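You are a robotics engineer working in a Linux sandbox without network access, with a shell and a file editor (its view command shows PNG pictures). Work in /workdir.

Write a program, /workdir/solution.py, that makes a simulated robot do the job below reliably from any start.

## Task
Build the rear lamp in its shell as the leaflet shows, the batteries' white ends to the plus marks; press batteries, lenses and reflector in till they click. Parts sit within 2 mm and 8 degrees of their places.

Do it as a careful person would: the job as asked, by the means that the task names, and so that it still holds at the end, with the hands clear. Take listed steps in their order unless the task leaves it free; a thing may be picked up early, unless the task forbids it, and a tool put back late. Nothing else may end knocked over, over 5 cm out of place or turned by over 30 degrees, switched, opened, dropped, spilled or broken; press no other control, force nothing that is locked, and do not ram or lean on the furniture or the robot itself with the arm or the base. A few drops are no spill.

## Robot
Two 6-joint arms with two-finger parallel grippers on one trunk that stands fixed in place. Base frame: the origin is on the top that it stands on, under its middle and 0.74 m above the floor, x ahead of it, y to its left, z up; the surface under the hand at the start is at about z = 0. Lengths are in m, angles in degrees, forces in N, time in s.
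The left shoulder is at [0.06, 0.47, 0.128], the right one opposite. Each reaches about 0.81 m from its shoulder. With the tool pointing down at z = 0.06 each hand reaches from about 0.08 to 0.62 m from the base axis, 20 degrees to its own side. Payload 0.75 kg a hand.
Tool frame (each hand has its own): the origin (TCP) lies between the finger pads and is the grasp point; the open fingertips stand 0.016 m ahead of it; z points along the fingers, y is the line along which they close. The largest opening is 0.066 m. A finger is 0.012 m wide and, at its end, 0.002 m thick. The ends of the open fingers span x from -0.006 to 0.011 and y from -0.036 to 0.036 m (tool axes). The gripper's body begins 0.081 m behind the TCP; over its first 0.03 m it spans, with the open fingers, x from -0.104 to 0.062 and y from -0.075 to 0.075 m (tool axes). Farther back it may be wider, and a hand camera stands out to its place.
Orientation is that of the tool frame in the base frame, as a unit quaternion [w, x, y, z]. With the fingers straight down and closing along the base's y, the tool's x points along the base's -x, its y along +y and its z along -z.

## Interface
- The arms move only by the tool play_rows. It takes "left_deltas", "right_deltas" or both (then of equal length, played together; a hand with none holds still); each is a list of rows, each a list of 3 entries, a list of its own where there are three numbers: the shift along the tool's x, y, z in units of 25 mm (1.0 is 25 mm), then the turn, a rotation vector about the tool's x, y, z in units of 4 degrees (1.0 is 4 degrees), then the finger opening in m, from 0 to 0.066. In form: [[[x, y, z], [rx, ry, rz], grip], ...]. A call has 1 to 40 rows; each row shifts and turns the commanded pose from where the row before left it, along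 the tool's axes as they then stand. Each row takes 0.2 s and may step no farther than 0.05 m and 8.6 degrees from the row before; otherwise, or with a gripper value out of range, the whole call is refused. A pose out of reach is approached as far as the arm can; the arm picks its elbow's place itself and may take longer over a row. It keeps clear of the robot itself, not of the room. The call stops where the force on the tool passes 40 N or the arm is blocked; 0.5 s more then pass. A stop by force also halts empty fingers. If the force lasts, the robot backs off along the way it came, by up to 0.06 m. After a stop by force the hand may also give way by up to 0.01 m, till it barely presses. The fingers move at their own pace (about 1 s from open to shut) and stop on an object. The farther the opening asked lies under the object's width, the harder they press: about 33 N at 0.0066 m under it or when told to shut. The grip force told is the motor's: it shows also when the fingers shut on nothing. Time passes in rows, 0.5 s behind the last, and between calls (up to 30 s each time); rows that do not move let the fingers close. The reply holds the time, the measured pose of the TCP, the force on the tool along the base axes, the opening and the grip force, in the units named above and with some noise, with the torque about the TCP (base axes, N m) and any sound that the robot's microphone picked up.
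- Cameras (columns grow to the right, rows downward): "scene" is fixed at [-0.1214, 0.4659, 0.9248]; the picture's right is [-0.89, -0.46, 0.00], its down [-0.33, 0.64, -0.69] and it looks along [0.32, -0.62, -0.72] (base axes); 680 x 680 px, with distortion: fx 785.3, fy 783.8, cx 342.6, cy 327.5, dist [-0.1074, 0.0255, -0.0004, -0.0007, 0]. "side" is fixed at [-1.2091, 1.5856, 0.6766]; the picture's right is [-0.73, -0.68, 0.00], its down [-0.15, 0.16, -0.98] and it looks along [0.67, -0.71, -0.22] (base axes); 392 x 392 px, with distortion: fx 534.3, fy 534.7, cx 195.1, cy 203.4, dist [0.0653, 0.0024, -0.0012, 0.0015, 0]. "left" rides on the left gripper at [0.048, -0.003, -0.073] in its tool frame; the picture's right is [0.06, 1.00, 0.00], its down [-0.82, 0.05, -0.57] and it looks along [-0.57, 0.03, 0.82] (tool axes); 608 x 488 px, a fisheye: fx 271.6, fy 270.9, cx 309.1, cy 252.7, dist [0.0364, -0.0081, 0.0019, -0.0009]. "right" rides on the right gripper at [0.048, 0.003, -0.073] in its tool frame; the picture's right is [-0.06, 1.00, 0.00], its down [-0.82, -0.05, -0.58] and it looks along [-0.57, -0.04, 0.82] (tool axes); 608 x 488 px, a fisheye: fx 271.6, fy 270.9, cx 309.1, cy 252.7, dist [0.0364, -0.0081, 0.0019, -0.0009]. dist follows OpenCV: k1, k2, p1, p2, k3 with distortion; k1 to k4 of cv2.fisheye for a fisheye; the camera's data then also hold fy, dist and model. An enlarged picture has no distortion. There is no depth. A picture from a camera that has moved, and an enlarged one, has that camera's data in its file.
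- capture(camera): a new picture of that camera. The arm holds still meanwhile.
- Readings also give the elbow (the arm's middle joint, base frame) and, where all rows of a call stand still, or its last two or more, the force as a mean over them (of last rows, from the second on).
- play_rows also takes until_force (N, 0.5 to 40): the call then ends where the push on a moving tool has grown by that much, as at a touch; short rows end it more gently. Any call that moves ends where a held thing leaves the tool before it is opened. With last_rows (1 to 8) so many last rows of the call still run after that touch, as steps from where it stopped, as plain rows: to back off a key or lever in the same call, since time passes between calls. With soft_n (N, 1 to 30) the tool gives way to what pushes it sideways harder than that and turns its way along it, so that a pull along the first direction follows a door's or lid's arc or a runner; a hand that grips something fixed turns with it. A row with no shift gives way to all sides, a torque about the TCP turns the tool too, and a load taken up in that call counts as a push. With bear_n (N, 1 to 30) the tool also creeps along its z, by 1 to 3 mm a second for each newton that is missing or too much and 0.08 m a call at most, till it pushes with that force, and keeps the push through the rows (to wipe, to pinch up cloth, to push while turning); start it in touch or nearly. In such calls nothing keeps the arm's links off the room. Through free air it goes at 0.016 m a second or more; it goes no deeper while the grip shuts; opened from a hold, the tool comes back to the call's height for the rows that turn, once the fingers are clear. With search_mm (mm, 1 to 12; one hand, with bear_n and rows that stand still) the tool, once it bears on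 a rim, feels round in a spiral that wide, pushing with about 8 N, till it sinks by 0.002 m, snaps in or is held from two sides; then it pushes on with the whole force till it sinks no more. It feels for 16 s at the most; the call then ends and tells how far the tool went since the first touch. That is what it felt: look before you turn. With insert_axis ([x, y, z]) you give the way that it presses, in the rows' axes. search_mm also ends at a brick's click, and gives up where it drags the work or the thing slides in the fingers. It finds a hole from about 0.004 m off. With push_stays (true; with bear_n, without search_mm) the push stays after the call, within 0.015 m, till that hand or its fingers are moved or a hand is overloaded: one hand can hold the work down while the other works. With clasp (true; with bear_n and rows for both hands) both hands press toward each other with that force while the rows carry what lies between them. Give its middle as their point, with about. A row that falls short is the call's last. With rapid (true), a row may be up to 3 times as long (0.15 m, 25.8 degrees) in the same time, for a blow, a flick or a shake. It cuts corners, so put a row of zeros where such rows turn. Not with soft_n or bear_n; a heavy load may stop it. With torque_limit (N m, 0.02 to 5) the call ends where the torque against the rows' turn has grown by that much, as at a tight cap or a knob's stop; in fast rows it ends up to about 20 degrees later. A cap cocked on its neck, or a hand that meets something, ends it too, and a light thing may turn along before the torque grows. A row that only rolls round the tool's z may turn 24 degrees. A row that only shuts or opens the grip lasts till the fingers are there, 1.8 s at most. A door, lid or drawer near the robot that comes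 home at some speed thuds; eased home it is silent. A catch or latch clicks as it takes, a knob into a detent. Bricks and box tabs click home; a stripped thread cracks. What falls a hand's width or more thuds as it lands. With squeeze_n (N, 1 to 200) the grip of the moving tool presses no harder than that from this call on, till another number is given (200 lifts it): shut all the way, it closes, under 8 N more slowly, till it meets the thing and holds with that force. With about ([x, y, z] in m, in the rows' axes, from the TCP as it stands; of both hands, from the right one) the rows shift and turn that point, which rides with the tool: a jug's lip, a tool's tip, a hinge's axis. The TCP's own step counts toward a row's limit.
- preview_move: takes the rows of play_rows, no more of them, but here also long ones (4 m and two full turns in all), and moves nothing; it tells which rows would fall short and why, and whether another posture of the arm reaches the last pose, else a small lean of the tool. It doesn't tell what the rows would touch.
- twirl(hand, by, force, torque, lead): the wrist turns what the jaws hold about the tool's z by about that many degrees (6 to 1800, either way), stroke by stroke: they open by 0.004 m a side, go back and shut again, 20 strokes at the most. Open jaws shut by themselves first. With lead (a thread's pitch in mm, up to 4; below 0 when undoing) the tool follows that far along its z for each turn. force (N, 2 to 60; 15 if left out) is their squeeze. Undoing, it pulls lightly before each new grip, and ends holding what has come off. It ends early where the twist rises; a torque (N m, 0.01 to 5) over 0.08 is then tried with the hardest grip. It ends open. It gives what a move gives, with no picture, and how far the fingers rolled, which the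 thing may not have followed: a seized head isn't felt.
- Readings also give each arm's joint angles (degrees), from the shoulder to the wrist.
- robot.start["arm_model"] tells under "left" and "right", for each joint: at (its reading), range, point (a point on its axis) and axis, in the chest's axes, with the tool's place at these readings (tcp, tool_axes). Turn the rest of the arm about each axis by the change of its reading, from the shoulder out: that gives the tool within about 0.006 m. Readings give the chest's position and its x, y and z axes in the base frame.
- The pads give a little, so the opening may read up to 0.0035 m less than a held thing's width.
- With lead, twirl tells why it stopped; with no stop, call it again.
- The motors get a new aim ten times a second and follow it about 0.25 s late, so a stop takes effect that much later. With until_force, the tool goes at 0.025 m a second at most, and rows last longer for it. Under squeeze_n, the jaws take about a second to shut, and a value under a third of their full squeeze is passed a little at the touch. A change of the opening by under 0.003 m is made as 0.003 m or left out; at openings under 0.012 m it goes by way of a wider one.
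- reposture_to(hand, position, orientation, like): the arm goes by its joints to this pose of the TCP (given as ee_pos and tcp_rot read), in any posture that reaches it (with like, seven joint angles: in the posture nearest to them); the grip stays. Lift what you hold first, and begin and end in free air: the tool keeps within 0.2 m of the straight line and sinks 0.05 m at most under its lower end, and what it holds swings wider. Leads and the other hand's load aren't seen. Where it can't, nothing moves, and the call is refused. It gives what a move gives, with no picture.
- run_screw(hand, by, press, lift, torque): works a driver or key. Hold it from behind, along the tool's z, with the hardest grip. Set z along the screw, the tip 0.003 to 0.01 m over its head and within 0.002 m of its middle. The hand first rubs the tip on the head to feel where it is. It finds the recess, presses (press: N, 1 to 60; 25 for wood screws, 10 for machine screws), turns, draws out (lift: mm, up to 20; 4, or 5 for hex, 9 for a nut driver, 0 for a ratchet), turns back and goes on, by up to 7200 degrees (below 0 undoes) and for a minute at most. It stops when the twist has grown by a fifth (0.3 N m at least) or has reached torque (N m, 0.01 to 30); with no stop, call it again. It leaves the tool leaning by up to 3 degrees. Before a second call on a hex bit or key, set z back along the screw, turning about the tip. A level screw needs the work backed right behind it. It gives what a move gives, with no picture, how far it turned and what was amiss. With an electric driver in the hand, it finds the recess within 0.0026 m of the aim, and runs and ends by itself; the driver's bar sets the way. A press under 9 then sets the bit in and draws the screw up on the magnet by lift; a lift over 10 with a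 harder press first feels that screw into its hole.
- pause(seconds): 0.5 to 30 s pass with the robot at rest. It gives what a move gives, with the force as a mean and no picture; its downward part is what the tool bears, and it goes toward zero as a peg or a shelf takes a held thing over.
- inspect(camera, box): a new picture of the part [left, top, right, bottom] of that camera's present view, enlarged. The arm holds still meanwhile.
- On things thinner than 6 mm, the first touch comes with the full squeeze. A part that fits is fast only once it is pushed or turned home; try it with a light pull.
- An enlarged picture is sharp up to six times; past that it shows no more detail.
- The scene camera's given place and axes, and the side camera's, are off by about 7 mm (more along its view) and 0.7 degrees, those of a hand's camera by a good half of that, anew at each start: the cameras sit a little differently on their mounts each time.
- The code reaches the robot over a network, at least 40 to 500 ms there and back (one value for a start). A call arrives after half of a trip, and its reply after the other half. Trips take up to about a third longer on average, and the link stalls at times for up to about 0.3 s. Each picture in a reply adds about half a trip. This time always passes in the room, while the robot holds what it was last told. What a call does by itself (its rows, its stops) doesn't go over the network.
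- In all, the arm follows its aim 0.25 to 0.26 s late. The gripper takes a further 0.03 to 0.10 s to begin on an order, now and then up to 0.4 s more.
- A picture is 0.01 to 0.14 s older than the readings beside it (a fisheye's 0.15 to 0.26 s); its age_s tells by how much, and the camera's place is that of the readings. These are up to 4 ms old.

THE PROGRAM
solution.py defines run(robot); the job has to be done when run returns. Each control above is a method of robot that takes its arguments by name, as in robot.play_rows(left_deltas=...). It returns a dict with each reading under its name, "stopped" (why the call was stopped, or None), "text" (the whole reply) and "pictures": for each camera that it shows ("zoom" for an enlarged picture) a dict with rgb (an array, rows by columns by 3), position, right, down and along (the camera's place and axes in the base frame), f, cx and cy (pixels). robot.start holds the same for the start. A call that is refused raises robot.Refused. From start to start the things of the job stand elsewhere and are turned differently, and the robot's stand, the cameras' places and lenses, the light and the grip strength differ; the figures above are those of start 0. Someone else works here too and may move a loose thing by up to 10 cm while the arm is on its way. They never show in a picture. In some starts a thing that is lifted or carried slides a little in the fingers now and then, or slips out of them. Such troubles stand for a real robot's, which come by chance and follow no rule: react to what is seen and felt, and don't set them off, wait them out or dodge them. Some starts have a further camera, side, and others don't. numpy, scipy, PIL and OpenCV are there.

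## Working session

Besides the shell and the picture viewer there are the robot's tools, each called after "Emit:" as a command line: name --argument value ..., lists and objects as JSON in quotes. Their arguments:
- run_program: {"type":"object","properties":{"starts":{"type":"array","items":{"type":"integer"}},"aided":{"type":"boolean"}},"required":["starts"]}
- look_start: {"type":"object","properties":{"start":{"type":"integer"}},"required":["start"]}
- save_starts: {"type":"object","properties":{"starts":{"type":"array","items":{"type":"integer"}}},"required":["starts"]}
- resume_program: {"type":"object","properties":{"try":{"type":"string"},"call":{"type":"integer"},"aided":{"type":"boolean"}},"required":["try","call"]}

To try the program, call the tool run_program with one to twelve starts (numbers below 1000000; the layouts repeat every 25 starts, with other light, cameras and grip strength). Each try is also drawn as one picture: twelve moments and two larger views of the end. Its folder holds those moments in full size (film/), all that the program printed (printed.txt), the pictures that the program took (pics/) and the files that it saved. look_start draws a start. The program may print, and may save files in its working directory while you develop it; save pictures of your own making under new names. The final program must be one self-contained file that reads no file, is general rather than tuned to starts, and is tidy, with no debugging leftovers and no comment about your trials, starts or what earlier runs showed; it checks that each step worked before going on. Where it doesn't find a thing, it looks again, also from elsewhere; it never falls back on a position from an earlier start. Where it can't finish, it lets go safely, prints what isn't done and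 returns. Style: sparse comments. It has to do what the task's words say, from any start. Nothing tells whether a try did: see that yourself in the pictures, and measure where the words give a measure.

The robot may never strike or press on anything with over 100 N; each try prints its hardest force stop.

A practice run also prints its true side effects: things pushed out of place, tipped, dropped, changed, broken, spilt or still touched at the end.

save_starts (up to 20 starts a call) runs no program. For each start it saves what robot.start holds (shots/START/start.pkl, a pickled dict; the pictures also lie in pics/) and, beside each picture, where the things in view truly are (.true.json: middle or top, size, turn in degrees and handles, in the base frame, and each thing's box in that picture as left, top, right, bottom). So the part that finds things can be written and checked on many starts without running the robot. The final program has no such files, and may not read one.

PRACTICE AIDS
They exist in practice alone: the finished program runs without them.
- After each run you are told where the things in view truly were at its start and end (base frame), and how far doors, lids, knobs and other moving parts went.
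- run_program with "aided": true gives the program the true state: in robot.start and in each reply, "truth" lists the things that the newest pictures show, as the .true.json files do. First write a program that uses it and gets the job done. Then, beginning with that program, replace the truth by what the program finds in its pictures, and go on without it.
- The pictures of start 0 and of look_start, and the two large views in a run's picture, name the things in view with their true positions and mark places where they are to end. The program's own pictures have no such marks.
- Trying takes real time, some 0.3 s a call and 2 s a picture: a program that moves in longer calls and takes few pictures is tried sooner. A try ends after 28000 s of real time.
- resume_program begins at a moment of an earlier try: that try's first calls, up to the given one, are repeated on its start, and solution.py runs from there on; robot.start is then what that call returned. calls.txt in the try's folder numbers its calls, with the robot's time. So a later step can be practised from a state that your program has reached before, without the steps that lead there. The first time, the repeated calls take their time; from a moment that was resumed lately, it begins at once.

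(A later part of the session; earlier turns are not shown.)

```bash
cd /workdir && cat src/f_plan.py dbg0.py dbg1.py lg.py
```

```text
# ---------------------------------------------------------------- choosing postures and ways

class Box:
    """Something in the way, which the fingers keep room from."""

    def __init__(self, T, low, high, room):
        self.T, self.low, self.high, self.room = T, np.array(low), np.array(high), room

    @property
    def middle(self):
        return carry(self.T, (self.low + self.high) / 2)

    def distance(self, points):
        out = abs(carry(inv(self.T), points) - (self.low + self.high) / 2) - (self.high - self.low) / 2
        return norm(np.maximum(out, 0), axis=-1) + np.minimum(out.max(-1), 0)


class Part(Box):
    """A part, or what may be one: merit tells how well the pictures bear it out."""

    def __init__(self, kind, T, merit=1.0, room=5):
        super().__init__(T, kind.low, kind.high, room)
        self.kind, self.merit = kind, merit


class Planner:
    """Keeps the hand clear of the table, the parts, the robot's own posts and the leaflets behind the mat."""

    def __init__(self, arm, steps):
        self.arm, self.body, self.steps = arm, arm.body, steps
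        self.fixed, self.loose = [], []

    @property
    def fitted(self):
        return [Part(step.kind, self.body.shell @ step.seat, room=2) for step in self.steps if step.placed]

    @property
    def likely(self):
        return [part for part in self.loose if part.merit > 0.3]

    def clearance(self, G):
        points = carry(G, BULK)
        gaps = [points[..., 2] - 5, norm(points[..., :2], axis=-1) - 70, norm(points[..., :2] - self.arm.chain.points[0, :2], axis=-1) - 75]
        if self.body.shell is not None:
            x, y, z = np.moveaxis(carry(inv(self.body.shell), points), -1, 0)
            gaps[0] = z
            gaps += [np.maximum(z - 30, np.maximum(abs(x) - 30, abs(y) - 70)), 0.9 * (self.back - 30 - points[..., 0]) + 0.45 * z]
        return np.min(gaps + [part.distance(points) for part in self.likely], axis=(0, -1))

    @property
    def back(self):
        """Where the leaflets stand."""
        return self.body.shell[0, 3] + 190

    def costs(self, G):
        """The postures for a stack of grip poses, and how awkward each is."""
        q, room = self.body.reach(G)
        gap = self.clearance(G)
        cost = np.maximum(1 - room / 15, 0) + 2 * np.maximum(1 - gap / 30, 0) ** 2 + (np.maximum(q[..., 2] - FOLDED, 0) / 15) ** 2
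        return q, np.where((room > 2) & (gap > 6), cost, np.inf)

    def outward(self, G):
        """Away from the arm's own base: of length one close to it, and nil farther off."""
        out = (G[:3, 3] - self.arm.chain.points[0]) * (1, 1, 0)
        return unit(out) * ramp(norm(out), 220, 150)

    def above(self, G, height):
        return shifted(G, max(height, 0) * Z + 0.8 * max(height - 12, 0) * self.outward(G))

    def allows(self, G):
        """Asks the robot whether it can come down to G with room to spare, where the arm is folded close to itself."""
        arm, near = self.arm, shifted(G, -8 * self.outward(G))
        q = self.body.reach(np.array([self.above(near, height) for height in (60, 28, 12, 0)]))[0]
        if q[:, 2].max() < FOLDED:
            return True
        tools = arm.chain.forward(np.r_[np.linspace(arm.aim, q[0] - SAG, 5), q[1:] - SAG])
        reply = arm.robot.preview_move(right_deltas=rows_along(tools, arm.opening))
        note('  preview', q[-1], reply['text'][:100])  #D
        return 'would fall short' not in reply['text']

    def way(self, postures):
        """Through these postures by the joints, at an even height."""
        path = np.concatenate([np.linspace(a, b, int(abs(b - a).max() / 4) + 2)[1:] for a, b in zip(postures, postures[1:])])
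        G = self.body.grip(path)
        ends = self.body.grip(np.array([postures[0], postures[-1]]))[:, 2, 3]
        G[:, 2, 3] = np.maximum(G[:, 2, 3], np.linspace(*ends, len(path) + 1)[1:])
        lifted, reached = self.body.solve(G, path)
        return list(np.where(reached[:, None], lifted, path)), self.clearance(G).min()

    def go(self, G):
        """Up, over and down to G."""
        arm = self.arm
        q, room = self.body.reach(G)
        if room < 0 or self.clearance(G) < 0:
            raise Unreachable('out of reach')
        now = arm.grip
        if norm(apart(G, now)[[0, 1, 3, 4, 5]]) < 12 and abs(q - arm.q).max() < 60:
            arm.follow(arm.line(G), 10)
            return
        up = arm.line(self.above(now, TRAVEL - now[2, 3]))
        down = [q] + arm.line(self.above(G, TRAVEL - G[2, 3]), q)
        over, gap = self.way([up[-1], down[-1]])
        if gap < min(20, self.clearance(np.array([now, G])).min() - 2):
            hub = self.body.reach(pose(np.r_[MIDDLE, 115], hand_down(0)))[0]
            over = self.way([up[-1], np.r_[hub[:5], up[-1][5]], np.r_[hub[:5], q[5]], down[-1]])[0]
        arm.follow(up + over + down[-2::-1])

    def gaze(self, point, distance, pitch=0, yaw=None):
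        """Goes where the camera sees the point from about that far, clear of the fingers."""
        options = np.array(list(product(range(-180, 180, 15), pitch + np.array([0, 15, -15, 30, -30, -45]), (1, 1.25, 1.6))))
        G = np.array([pose(point, hand_down(y, p)) @ pose(-CAMERA - far * distance * turn(Y, -8) @ Z) for y, p, far in options])
        q, cost = self.costs(G)
        yaws, pitches, far = options.T
        cost += abs(pitches - pitch) / 15 + 10 * (far - 1) + np.where((G[:, 2, 3] < 38) | (q[:, 2] > FOLDED), np.inf, 0)
        cost += abs(q - self.arm.q).max(1) / 200 if yaw is None else abs(wrap(yaws - yaw)) / 30
        if not np.isfinite(cost.min()):
            raise Unreachable('nowhere to look from')
        self.go(G[cost.argmin()])

    def hold_costs(self, part, lean, taking):
        """The holds of a part where it lies (taking) or where it is to go, and how awkward each is."""
        kind = part.kind
        G = part.T @ kind.holds
        tips = carry(G, FINGER_TIP[:2])[..., 2].min(-1) - abs(G[..., 2, 1]) * kind.width / 2
        G[..., 2, 3] += np.maximum(kind.bottom(part.T) + 0.7 - tips, 0) * taking
        tilt = np.degrees(np.arccos(np.clip(-G[..., 2, 2], -1, 1)))
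        camera_low = -np.degrees(np.arcsin(G[..., 2, 0].clip(-1, 1)))
        able = (tilt < lean + 1) & (abs(G[..., 2, 1]) < 0.42) & (taking | (camera_low < 21))
        cost = np.where(able, (tilt / 30) ** 2 + 8 * abs(G[..., 2, 1]) + kind.off_centre / 6, np.inf)
        if able.any():
            cost[able] += self.costs(G[able])[1] + self.costs(shifted(G[able], 35 * Z))[1] / 2
        if able.any() and (taking or lean > 20):
            cost[able] += self.crowding(part, G[able])
        return G, cost

    def crowding(self, part, G):
        """How much the things around a part are in the fingers' way."""
        corners = np.concatenate([finger_corners(part.kind.width + gap, back) for gap, back in ((1, 0), (6, 0), (6, 7), (6, 14), (6, 22))])
        fingers = carry(G, np.r_[corners, (corners + np.roll(corners, 1, 1)) / 2].reshape(-1, 3))
        others = self.fixed + self.likely + [p for p in self.fitted if p.kind is not BOARD]
        if part.kind is CUP and self.steps[0].placed:
            others.append(Box(self.body.shell @ BOARD_SEAT, (-5.9, -5.9, 0), (5.9, 5.9, 11.6), 6))
        return sum(6 * np.clip(1 - other.distance(fingers).min(-1) / other.room, 0, 2) ** 2
                   for other in others if other is not part and other.distance(part.middle) < 55)

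    def best_hold(self, part, goal, lean, ask=True):
        """The cost, the hold and the goal's turn about its z that suit both taking a part and putting it there."""
        kind = part.kind
        G, take = self.hold_costs(part, 52, True)
        put = self.hold_costs(Part(kind, goal), lean, False)[1]
        turns = kind.spins[None] - kind.spins[:, None]
        cost = np.where((turns % kind.fold == 0)[..., None], take[:, None] + put[None], np.inf)
        if kind is BOARD:
            cost[1::2] += 0.5
        for _ in range(80):
            a, b, k = np.unravel_index(cost.argmin(), cost.shape)
            if not ask or np.isinf(cost.min()) or self.allows(G[a, k]):
                return cost.min(), inv(part.T) @ G[a, k], pose(R=turn(Z, turns[a, b]))
            cost[a, :, k] = np.inf
        return np.inf, None, None

    def best_stage(self, part, goal, spots):
        """Where and how to lay a part down so that it can be taken for its goal: both costs, the hold and the pose."""
        kind, stages, best = part.kind, [], (np.inf, np.inf, None, None)
        for spot, up in product(spots, kind.rests[:2 if kind.round else 1]):
            for yaw in range(0, 360, 360 if kind.round and up[2] else 20):
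                T = resting(kind, up, spot, yaw)
                stages.append((self.best_hold(Part(kind, T), goal, kind.lean, False)[0], T))
        for after, T in sorted(stages, key=lambda stage: stage[0]):
            if after >= best[0] + best[1]:
                break
            before, hold, spin = self.best_hold(part, T, 50, False)
            if before + after < best[0] + best[1]:
                best = before, after, T
        if np.isinf(best[0]):
            return best
        before, hold, spin = self.best_hold(part, best[2], 50)
        return before, best[1], hold, best[2] @ spin if hold is not None else None
import os, time
TRUTH, KIN = {}, []
np.set_printoptions(precision=2, suppress=True, linewidth=200)
def note(*a):
    with open('log.txt', 'a') as f:
        f.write(' '.join(f'{x:.2f}' if isinstance(x, float) else str(x) for x in a) + '\n')

_fit, _n = fit, [0]
def fit(shape, view, guess, doubts, covers=(), tries=1500):
    T, score = _fit(shape, view, guess, doubts, covers, tries)
    if not hasattr(view, 'no'):
        _n[0] += 1; view.no = _n[0]; view.fits = []
    view.fits.append((score, shape, T, covers))
    im = (255 * (view.rgb[..., ::-1] / 255.) ** 0.75).astype(np.uint8)
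    k = 608 / len(im); im = cv2.resize(im, (608, 608), interpolation=cv2.INTER_CUBIC)
    best = {}
    for f in view.fits:
        if f[0] >= best.get(id(f[1]), (0,))[0]: best[id(f[1])] = f
    for j, (sc, sh, TT, cov) in enumerate(sorted(best.values(), key=lambda f: -f[0])[:2]):
        uv = visible_edges(sh, inv(view.camera) @ TT, view, [(c, inv(view.camera) @ w, g) for c, w, g in cov])[0]
        for p in uv: cv2.circle(im, tuple(np.rint(((p + 0.5) * k - 0.5) * 16).astype(int)), 14, [(0, 255, 255), (255, 0, 255)][j], -1, cv2.LINE_AA, 4)
        cv2.putText(im, f'{view.no} {sc:.2f}', (5, 40 + 22 * j), 0, 0.7, (0, 0, 255), 2)
    cv2.imwrite(f'o{view.no:03d}.jpg', im)
    note(f'      [{view.no}]', end := '') if False else None
    LAST[0] = view.no
    return T, score
LAST = [0]
_note = note
def note(*a): _note(f'{LAST[0]:3d}', *a)
def finish(job):
    np.save('kin.npy', KIN)
    note('END', job.arm.reply['time_s'])
    if job.body.shell is not None:
        job.plan.gaze(job.body.shell[:3, 3], 200, 15, 0); job.see_shell()
_see_held = Job.see_held
def see_held(self, covers=()):
    look = self.arm.look
    def spy(points):
        v = look(points)
        if self.part.kind.long:
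            import pickle
            pickle.dump(dict(rgb=v.rgb, f=v.f, cx=v.centre[0], cy=v.centre[1], camera=v.camera, grip=self.arm.grip, held=self.held, kind=self.part.kind.name, width=self.arm.width, shell=self.shell if covers else None), open(f'held{_n[0] + 1:03d}.pkl', 'wb'))
        return v
    self.arm.look = spy
    try: _see_held(self, covers)
    finally: del self.arm.look
Job.see_held = see_held
_note2 = note
def note(*a):
    _note2(*a)
    if a[0] in ('  fitted', '  engaged', 'TROUBLE', '  shell') and TRUTH.get('now') and NAME[0]:
        th = TRUTH['now']; S = [t for t in th if t['name'] == 'lamp shell']
        if S:
            near = [(t['name'].split()[-1][:4], (1000 * (np.array(t['centre']) - S[0]['centre'])).round().astype(int).tolist(), round(t.get('tilt', 0))) for t in th if t['name'].split()[-1] in ('board', 'cup', 'button', 'battery', 'lens', 'reflector')]
            bad = [n for n in near if abs(n[1][0]) < 40 and abs(n[1][1]) < 75 and n[1][2] < 22 and n[0] in ('boar', 'cup', 'butt') and (n[2] > 5 or abs(n[1][0] - 14) > 1)]
            if bad != NAME[1]: _note2('      ODD', bad)
            NAME[1] = bad
NAME = [1, []]
import sys,re,glob,numpy as np
for run in sys.argv[1:]:
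  for f in sorted(glob.glob(f'runs/{run}*/log.txt')):
    L=open(f).read().split('\n'); print('==',f.split('/')[1])
    def sc(key): return [float(l.split(key)[1].split()[0]) for l in L if f'  {key} ' in l]
    line=''
    for l in L:
        t=l[4:]
        if 'REPLY' in t and re.fullmatch(r"\s*REPLY \['stops so far[^']*'\] None",t): continue
        if ' cost ' in t: line+=f"\n {l[:3]} {t.split('[')[0].strip()} c{t.split('cost ')[1].split()[0]} t{t.split('tilt ')[1][:2]}"
        elif 'TROUBLE' in t: line+=f' !!{l[:3]} {t[8:]}!!'
        elif 'REPLY' in t: line+=' snap' if 'snap' in t else ' <'+t.strip()[6:110]+'>'
        elif t.startswith('  engaged'): line+=' e%.1f'%max(map(float,re.findall(r'-?[\d.]+',t.split(']')[0])))
        elif t.startswith('  restage'): line+=' restage '+' '.join(t.split()[1:3])
        elif t.startswith('  width'): line+=' w'+t.split()[1][:4]
        elif t.startswith('  over'): line+=' o'+t.split()[1][1:]
        elif t.startswith('  ways'): line+=' ?' if '(' in t else ' x'
        elif t.startswith('  preview'): line+=' pv'+('!' if 'would fall' in t else '')
        elif t.startswith("END") or "ODD" in t: line+=" "+t.strip()
        elif t.startswith("  shell"): line+="."
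    print(line.replace('\n',' |'))
    print('   shell',np.percentile(sc('shell'),[0,10,50]).round(2),'fitted',np.percentile(sc('fitted') or [0],[0,10,50]).round(2),'held',np.percentile(sc('held') or [0],[0,10,50]).round(2),'fingers',[l.split()[2] for l in L if 'fingers 0' in l], 'low',sum('   low' in l for l in L))
```

Emit:
run_program --starts '[2,7,4,9]' --aided true

```text
start 2: the program crashed; ended at 1420 s after 874 calls; force stops 0; side effects: none; picture: runs/027_start2/film.png
truly, at the start (base frame, m): circuit board middle [0.082, -0.211, 0.006], turned 137.0 degrees; mirror cup middle [0.443, -0.344, 0.009], turned -110.0 degrees; mirror cup middle [0.283, -0.39, 0.009], turned 85.0 degrees; lamp button middle [0.26, -0.136, 0.01], turned -77.0 degrees; battery middle [0.218, -0.355, 0.014], turned -90.0 degrees; side lens middle [0.254, -0.024, 0.007], turned -104.0 degrees; battery middle [0.373, -0.366, 0.009], turned -92.0 degrees; side lens middle [0.418, -0.226, 0.007], turned 38.0 degrees; lamp lens middle [0.128, -0.045, 0.011], turned 144.0 degrees; reflector middle [0.413, -0.091, 0.015], turned 117.0 degrees; new jockey wheel middle [0.238, 0.355, 0.015], turned -90.0 degrees; cage plate middle [0.44, 0.222, 0.014], turned -90.0 degrees; new jockey wheel middle [0.238, 0.27, 0.015], turned -90.0 degrees; leaflet middle [0.629, 0.25, 0.133], turned -90.0 degrees; thumb nut middle [0.277, 0.188, 0.013], turned -90.0 degrees; lamp shell middle [0.33, -0.21, 0.012], turned -90.0 degrees
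truly, at the end (base frame, m): circuit board middle [0.36, -0.202, 0.027], turned -88.0 degrees; mirror cup middle [0.36, -0.224, 0.027], turned 40.0 degrees; mirror cup middle [0.359, -0.18, 0.028], turned -165.0 degrees; lamp button middle [0.358, -0.202, 0.036], turned -57.0 degrees; battery middle [0.333, -0.178, 0.02], turned -88.0 degrees; side lens middle [0.254, -0.024, 0.007], turned -104.0 degrees; battery middle [0.335, -0.227, 0.019], turned -88.0 degrees; side lens middle [0.418, -0.226, 0.007], turned 38.0 degrees; lamp lens middle [0.36, -0.201, 0.027], turned -88.0 degrees; reflector middle [0.419, -0.09, 0.015], turned 115.0 degrees; lamp shell middle [0.348, -0.202, 0.018], turned -88.0 degrees; new jockey wheel middle [0.238, 0.355, 0.015], turned -90.0 degrees; leaflet middle [0.603, -0.259, 0.133], turned -97.0 degrees; cage plate middle [0.44, 0.222, 0.014], turned -90.0 degrees; new jockey wheel middle [0.238, 0.27, 0.015], turned -90.0 degrees; scrap tray middle [0.295, 0.082, 0.011], turned -90.0 degrees
Trying again: the mirror cup has gone.
Trying again: the shell is not to be seen.
Trying again: the shell is not to be seen.
Trying again: the shell is not to be seen.
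Trying again: the shell is not to be seen.
Trying again: the shell is not to be seen.
Trying again: the shell is not to be seen.
Trying again: the shell is not to be seen.
Trying again: the shell is not to be seen.
Trying again: the shell is not to be seen.
Trying again: the shell is not to be seen.
Trying again: the shell is not to be seen.
Stopped: the reflector cannot be fitted. Not fitted: reflector, side lens, side lens.
Traceback (most recent call last):
  File "solution.py", line 1634, in run
    finish(job)  #D
    ~~~~~~^^^^^
  File "solution.py", line 1662, in finish
    job.plan.gaze(job.body.shell[:3, 3], 200, 15, 0); job.see_shell()
                                                      ~~~~~~~~~~~~~^^
  File "solution.py", line 1250, in see_shell
    raise Trouble('the shell is not to be seen')
<run_path>.Trouble: the shell is not to be seen

start 7: the program ran to its end; ended at 978 s after 542 calls; force stops 0; side effects: none; picture: runs/027_start7/film.png
truly, at the start (base frame, m): circuit board middle [0.387, -0.064, 0.01], turned -7.0 degrees; mirror cup middle [0.38, -0.106, 0.009], turned 36.0 degrees; mirror cup middle [0.348, -0.389, 0.009], turned 172.0 degrees; lamp button middle [0.398, -0.14, 0.01], turned 58.0 degrees; battery middle [0.218, -0.355, 0.014], turned -90.0 degrees; side lens middle [0.369, -0.333, 0.007], turned 118.0 degrees; battery middle [0.25, -0.243, 0.009], turned -55.0 degrees; side lens middle [0.202, -0.157, 0.007], turned -151.0 degrees; lamp lens middle [0.078, -0.189, 0.011], turned 107.0 degrees; reflector middle [0.44, -0.24, 0.015], turned 52.0 degrees; scrap tray middle [0.295, 0.082, 0.011], turned -90.0 degrees; thumb nut middle [0.277, 0.188, 0.013], turned -90.0 degrees; thumb nut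 middle [0.222, 0.188, 0.013], turned -90.0 degrees; worn jockey wheel middle [0.47, 0.053, 0.003], turned -90.0 degrees; lamp shell middle [0.33, -0.21, 0.012], turned -90.0 degrees; worn jockey wheel middle [0.47, 0.115, 0.003], turned -90.0 degrees
truly, at the end (base frame, m): circuit board middle [0.345, -0.209, 0.018], turned -90.0 degrees; mirror cup middle [0.345, -0.187, 0.019], turned 9.0 degrees; mirror cup middle [0.345, -0.231, 0.019], turned -35.0 degrees; lamp button middle [0.345, -0.209, 0.027], turned -153.0 degrees; battery middle [0.317, -0.185, 0.017], turned -90.0 degrees; side lens middle [0.33, -0.271, 0.018], turned -90.0 degrees; battery middle [0.317, -0.234, 0.016], turned -90.0 degrees; side lens middle [0.33, -0.148, 0.018], turned 90.0 degrees; lamp lens middle [0.344, -0.21, 0.018], turned 90.0 degrees; reflector middle [0.317, -0.21, 0.018], turned -90.0 degrees; lamp shell middle [0.33, -0.21, 0.012], turned -90.0 degrees; new jockey wheel middle [0.238, 0.355, 0.015], turned -90.0 degrees; new jockey wheel middle [0.238, 0.27, 0.015], turned -90.0 degrees; leaflet middle [0.633, -0.221, 0.133], turned -89.0 degrees; thumb nut middle [0.277, 0.188, 0.013], turned -90.0 degrees; scrap tray middle [0.295, 0.082, 0.011], turned -90.0 degrees
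Trying again: the circuit board has gone.
The rear lamp is built.

start 4: the program ran to its end; ended at 1105 s after 589 calls; force stops 0; side effects: none; picture: runs/027_start4/film.png
truly, at the start (base frame, m): circuit board middle [0.232, -0.092, 0.018], turned 78.0 degrees; mirror cup middle [0.128, -0.049, 0.005], turned -144.0 degrees; mirror cup middle [0.136, -0.097, 0.005], turned 41.0 degrees; lamp button middle [0.414, -0.373, 0.01], turned -170.0 degrees; battery middle [0.22, -0.287, 0.009], turned -99.0 degrees; side lens middle [0.428, -0.178, 0.007], turned -60.0 degrees; battery middle [0.262, -0.355, 0.014], turned -90.0 degrees; side lens middle [0.419, -0.319, 0.007], turned 28.0 degrees; lamp lens middle [0.393, -0.033, 0.015], turned 40.0 degrees; reflector middle [0.345, -0.376, 0.015], turned 58.0 degrees; new jockey wheel middle [0.238, 0.355, 0.015], turned -90.0 degrees; lamp shell middle [0.33, -0.21, 0.012], turned -90.0 degrees; cage plate middle [0.44, 0.222, 0.014], turned -90.0 degrees; new jockey wheel middle [0.238, 0.27, 0.015], turned -90.0 degrees; leaflet middle [0.629, 0.25, 0.133], turned -90.0 degrees; thumb nut middle [0.277, 0.188, 0.013], turned -90.0 degrees
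truly, at the end (base frame, m): circuit board middle [0.345, -0.21, 0.018], turned -90.0 degrees; mirror cup middle [0.345, -0.232, 0.019], turned -70.0 degrees; mirror cup middle [0.345, -0.188, 0.019], turned -79.0 degrees; lamp button middle [0.345, -0.21, 0.027], turned 160.0 degrees; battery middle [0.317, -0.185, 0.016], turned -90.0 degrees; side lens middle [0.331, -0.271, 0.018], turned -90.0 degrees; battery middle [0.317, -0.234, 0.016], turned -90.0 degrees; side lens middle [0.331, -0.148, 0.018], turned 90.0 degrees; lamp lens middle [0.344, -0.209, 0.018], turned 90.0 degrees; reflector middle [0.317, -0.209, 0.018], turned 90.0 degrees; lamp shell middle [0.331, -0.209, 0.012], turned -90.0 degrees; leaflet middle [0.607, -0.235, 0.133], turned -86.0 degrees; new jockey wheel middle [0.238, 0.355, 0.015], turned -90.0 degrees; scrap tray middle [0.295, 0.082, 0.011], turned -90.0 degrees; worn jockey wheel middle [0.47, 0.053, 0.003], turned -90.0 degrees; cage plate middle [0.44, 0.222, 0.014], turned -90.0 degrees
The rear lamp is built.

start 9: the program ran to its end; ended at 1183 s after 645 calls; force stops 0; side effects: none; picture: runs/027_start9/film.png
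truly, at the start (base frame, m): circuit board middle [0.328, -0.042, 0.016], turned 18.0 degrees; mirror cup middle [0.232, -0.223, 0.009], turned 35.0 degrees; mirror cup middle [0.139, -0.028, 0.005], turned 45.0 degrees; lamp button middle [0.158, -0.191, 0.006], turned 143.0 degrees; battery middle [0.238, -0.288, 0.009], turned -71.0 degrees; side lens middle [0.403, -0.125, 0.007], turned -151.0 degrees; battery middle [0.277, -0.369, 0.009], turned -82.0 degrees; side lens middle [0.123, -0.112, 0.003], turned -107.0 degrees; lamp lens middle [0.086, -0.235, 0.011], turned 81.0 degrees; reflector middle [0.41, -0.462, 0.013], turned 85.0 degrees; new jockey wheel middle [0.238, 0.355, 0.015], turned -90.0 degrees; cage plate middle [0.44, 0.222, 0.014], turned -90.0 degrees; new jockey wheel middle [0.238, 0.27, 0.015], turned -90.0 degrees; leaflet middle [0.629, 0.25, 0.133], turned -90.0 degrees; thumb nut middle [0.277, 0.188, 0.013], turned -90.0 degrees; sixteen-tooth cog middle [0.168, 0.71, 0.021], turned -90.0 degrees
truly, at the end (base frame, m): circuit board middle [0.344, -0.209, 0.018], turned -90.0 degrees; mirror cup middle [0.344, -0.187, 0.019], turned 6.0 degrees; mirror cup middle [0.344, -0.231, 0.019], turned -151.0 degrees; lamp button middle [0.344, -0.209, 0.027], turned -173.0 degrees; battery middle [0.317, -0.185, 0.016], turned -90.0 degrees; side lens middle [0.331, -0.271, 0.018], turned -90.0 degrees; battery middle [0.317, -0.234, 0.017], turned -90.0 degrees; side lens middle [0.331, -0.148, 0.018], turned 90.0 degrees; lamp lens middle [0.344, -0.209, 0.018], turned 90.0 degrees; reflector middle [0.317, -0.209, 0.018], turned -90.0 degrees; lamp shell middle [0.331, -0.209, 0.012], turned -90.0 degrees; new jockey wheel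 middle [0.238, 0.355, 0.015], turned -90.0 degrees; leaflet middle [0.616, -0.218, 0.133], turned -92.0 degrees; cage plate middle [0.44, 0.222, 0.014], turned -90.0 degrees; new jockey wheel middle [0.238, 0.27, 0.015], turned -90.0 degrees; scrap tray middle [0.295, 0.082, 0.011], turned -90.0 degrees
Trying again: something is in the way of the fingers.
The rear lamp is built.
```

```bash
cd /workdir && python3 lg.py 027 | sed 's/ pv!//g' | cut -c1-2200
```

```text
== 027_start2
........ ? pv |  19 circuit board c0.29 t4. o.78 w10.8.. e0.4. ? pv |  28 mirror cup c0.36 t9. o.01 !! 29 the mirror cup has gone!! x ? |  31 mirror cup c0.04 t0. o.77 w14.4.. e0.1.. ? |  50 mirror cup c0.03 t0. o.70 w13.9.. ODD [('cup', [11, 20, 18], 1)].. e0.2 ODD [].. ? |  65 button c0.00 t0. o.81 w10.1.. e0.1.. ? |  76 battery c0.04 t1. o.70 w9.10.. e1.0 snap. ? pv |  86 battery c1.49 t15 o.62 w9.10.. e3.7... ODD [('boar', [15, 0, 7], 6), ('cup', [15, -22, 10], 6), ('cup', [15, 22, 5], 6), ('butt', [15, 1, 15], 6)].. ODD [('boar', [14, 1, 6], 7), ('cup', [15, -21, 8], 7), ('cup', [14, 22, 4], 7), ('butt', [15, 1, 14], 7)]. !! 98 the shell is not to be seen!!. ODD []....... ? pv | 107 battery c1.51 t15 o.61 w9.10.... snap.......... ? | 123 lamp lens c1.02 t16 o.58 w23.1.... e3.0 ODD [('cup', [12, 22, 8], 0)] snap. ODD [('cup', [12, 22, 7], 0)]. ? | 132 reflector c0.14 t0. o.74 w23.0..... ODD []... !!141 the shell is not to be seen!! ? | 143 reflector c0.10 t1. o.76 w23.0.. !!146 the shell is not to be seen!! ? | 148 reflector c0.18 t1. o.74 w23.0.... !!153 the shell is not to be seen!! ? | 155 reflector c0.18 t1. o.76 w23.0.. !!158 the shell is not to be seen!! ? | 160 reflector c0.11 t0. o.75 w23.0.. !!163 the shell is not to be seen!! ? | 165 reflector c0.17 t1. o.73 w23.0...... !!172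 the shell is not to be seen!! ? | 174 reflector c0.13 t1. o.72 w23.0.. !!177 the shell is not to be seen!! ? | 179 reflector c0.05 t0. o.73 w23.0.. !!182 the shell is not to be seen!! ? | 184 reflector c0.18 t1. o.72 w23.0.. !!187 the shell is not to be seen!! ? | 189 reflector c0.14 t0. o.73 w23.0..... ODD [('boar', [12, 0, 9], 11), ('cup', [12, -22, 9], 11), ('cup', [11, 22, 10], 11), ('butt', [10, 0, 18], 11)]. !!196 the shell is not to be seen!! END 1417.70..
   shell [0.2  0.26 0.44] fitted [0.68 0.69 0.73] held [0.62 0.68 0.73] fingers ['0.89'] low 370
== 027_start4
........ ? |  19 circuit board c0.08 t0. o.72 w10.9.. e0.2. ? |  28 mirror cup c0.16 t4. o.75 w13.7.. e0.1.. ? |  39 mirror cup c0.01 t0. o.74 w13.7.. e0.1.. ? |  50 button c0.00 t0. o.82 w10.3.. e0.1.. x ? pv |  61 battery c0.51 t7. o.66 w9.10.. snap. x x x ? ? |  79 battery c0.02 t1. o.63 w8.90.. snap..... ? |  95 lamp lens c0.07 t0. o.71 w23.2.... e0.7 snap. ? | 108 reflector c0.05 t0. o.62 w23.2.. e7.0.. e0.9. snap. ? | 123 side lens c4.83 t43 o.71 w38.3.. e0.7. snap. ? ? | 136 side lens cinf t90 restage 0.07 4.82 o.67 w38.2 ? | 140 side lens c4.83 t42 o.70 w38.3.. e0.7. snap. END 1101.60.
   shell [0.56 0.65 0.73] fitted [0.61 0.62 0.71] held [0.56 0.61 0.67] fingers ['0.90'] low 266
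== 027_start7
........ ? |  19 circuit board c0.14 t1. o.04 !! 20 the circuit board has gone!! x ? |  30 circuit board c0.01 t0. o.71 w10.9.. e1.0. ? |  39 mirror cup c0.01 t0. o.78 w13.9.. e0.1.. ? |  50 mirror cup c0.00 t0. o.77 w14.1.. e0.1.. ? |  61 button c0.00 t0. o.76 w10.3.. e0.1.. ? |  72 battery c0.01 t3. o.51 w9.00.. e2.1 snap. ? pv |  82 battery c1.29 t16 o.59 w9.00.. e2.8 snap..... ? pv | 107 lamp lens c1.26 t11 o.62 w23.1.. e1.3 snap. ? | 116 reflector c0.06 t2. o.65 w23.1.. e1.6. snap. ? ? | 127 side lens c4.97 t43 o.69 w38.2.. e0.7. snap. ? ? | 140 side lens c5.34 t46 o.69 w38.2.. e0.7.. snap. END 975.40.
   shell [0.56 0.61 0.73] fitted [0.52 0.62 0.7 ] held [0.48 0.6  0.7 ] fingers ['0.91'] low 224
== 027_start9
........ ? |  19 circuit board c4.95 t8. o.81 w10.7.. e0.2. ? |  28 mirror cup c0.13 t5. o.78 w14.4.. ODD [('cup', [12, -23, 20], 0)] e0.1 ODD [].. ? |  39 mirror cup c0.03 t0. o.81 w14.1.. e0.0.. ? |  50 button c0.01 t0. o.81 w10.4.. e0.1.. ? pv |  61 battery c5.39 t16 o.70 !! 62 something is in the way of the fingers!! ? ? pv |  64 battery c12.09 t23 pv restage 12.05 0.03 o.69 w9.20.. snap. ? pv |  73 battery c0.29 t6. o.58 w9.20.. snap..... ? pv |  89 lamp lens c0.45 t9. o.71 w22.9.. e1.1 snap. ? |  98 reflector c0.77 t6. o.62 w22.9...... e0.2. snap. ? ? | 117 side lens cinf t89 restage 0.02 5.06 o.80 w38.5 ? ? | 122 side lens c5.27 t45 o.74 w38.5.. e0.4. snap. ? ? | 135 side lens cinf t89 restage 0.08 4.81 o.76 w38.5 ? ? | 140 side lens c5.02 t45 o.75 w38.5.. e0.3. snap. END 1180.00.
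   shell [0.56 0.68 0.76] fitted [0.6  0.66 0.72] held [0.54 0.62 0.71] fingers ['0.94'] low 297
```

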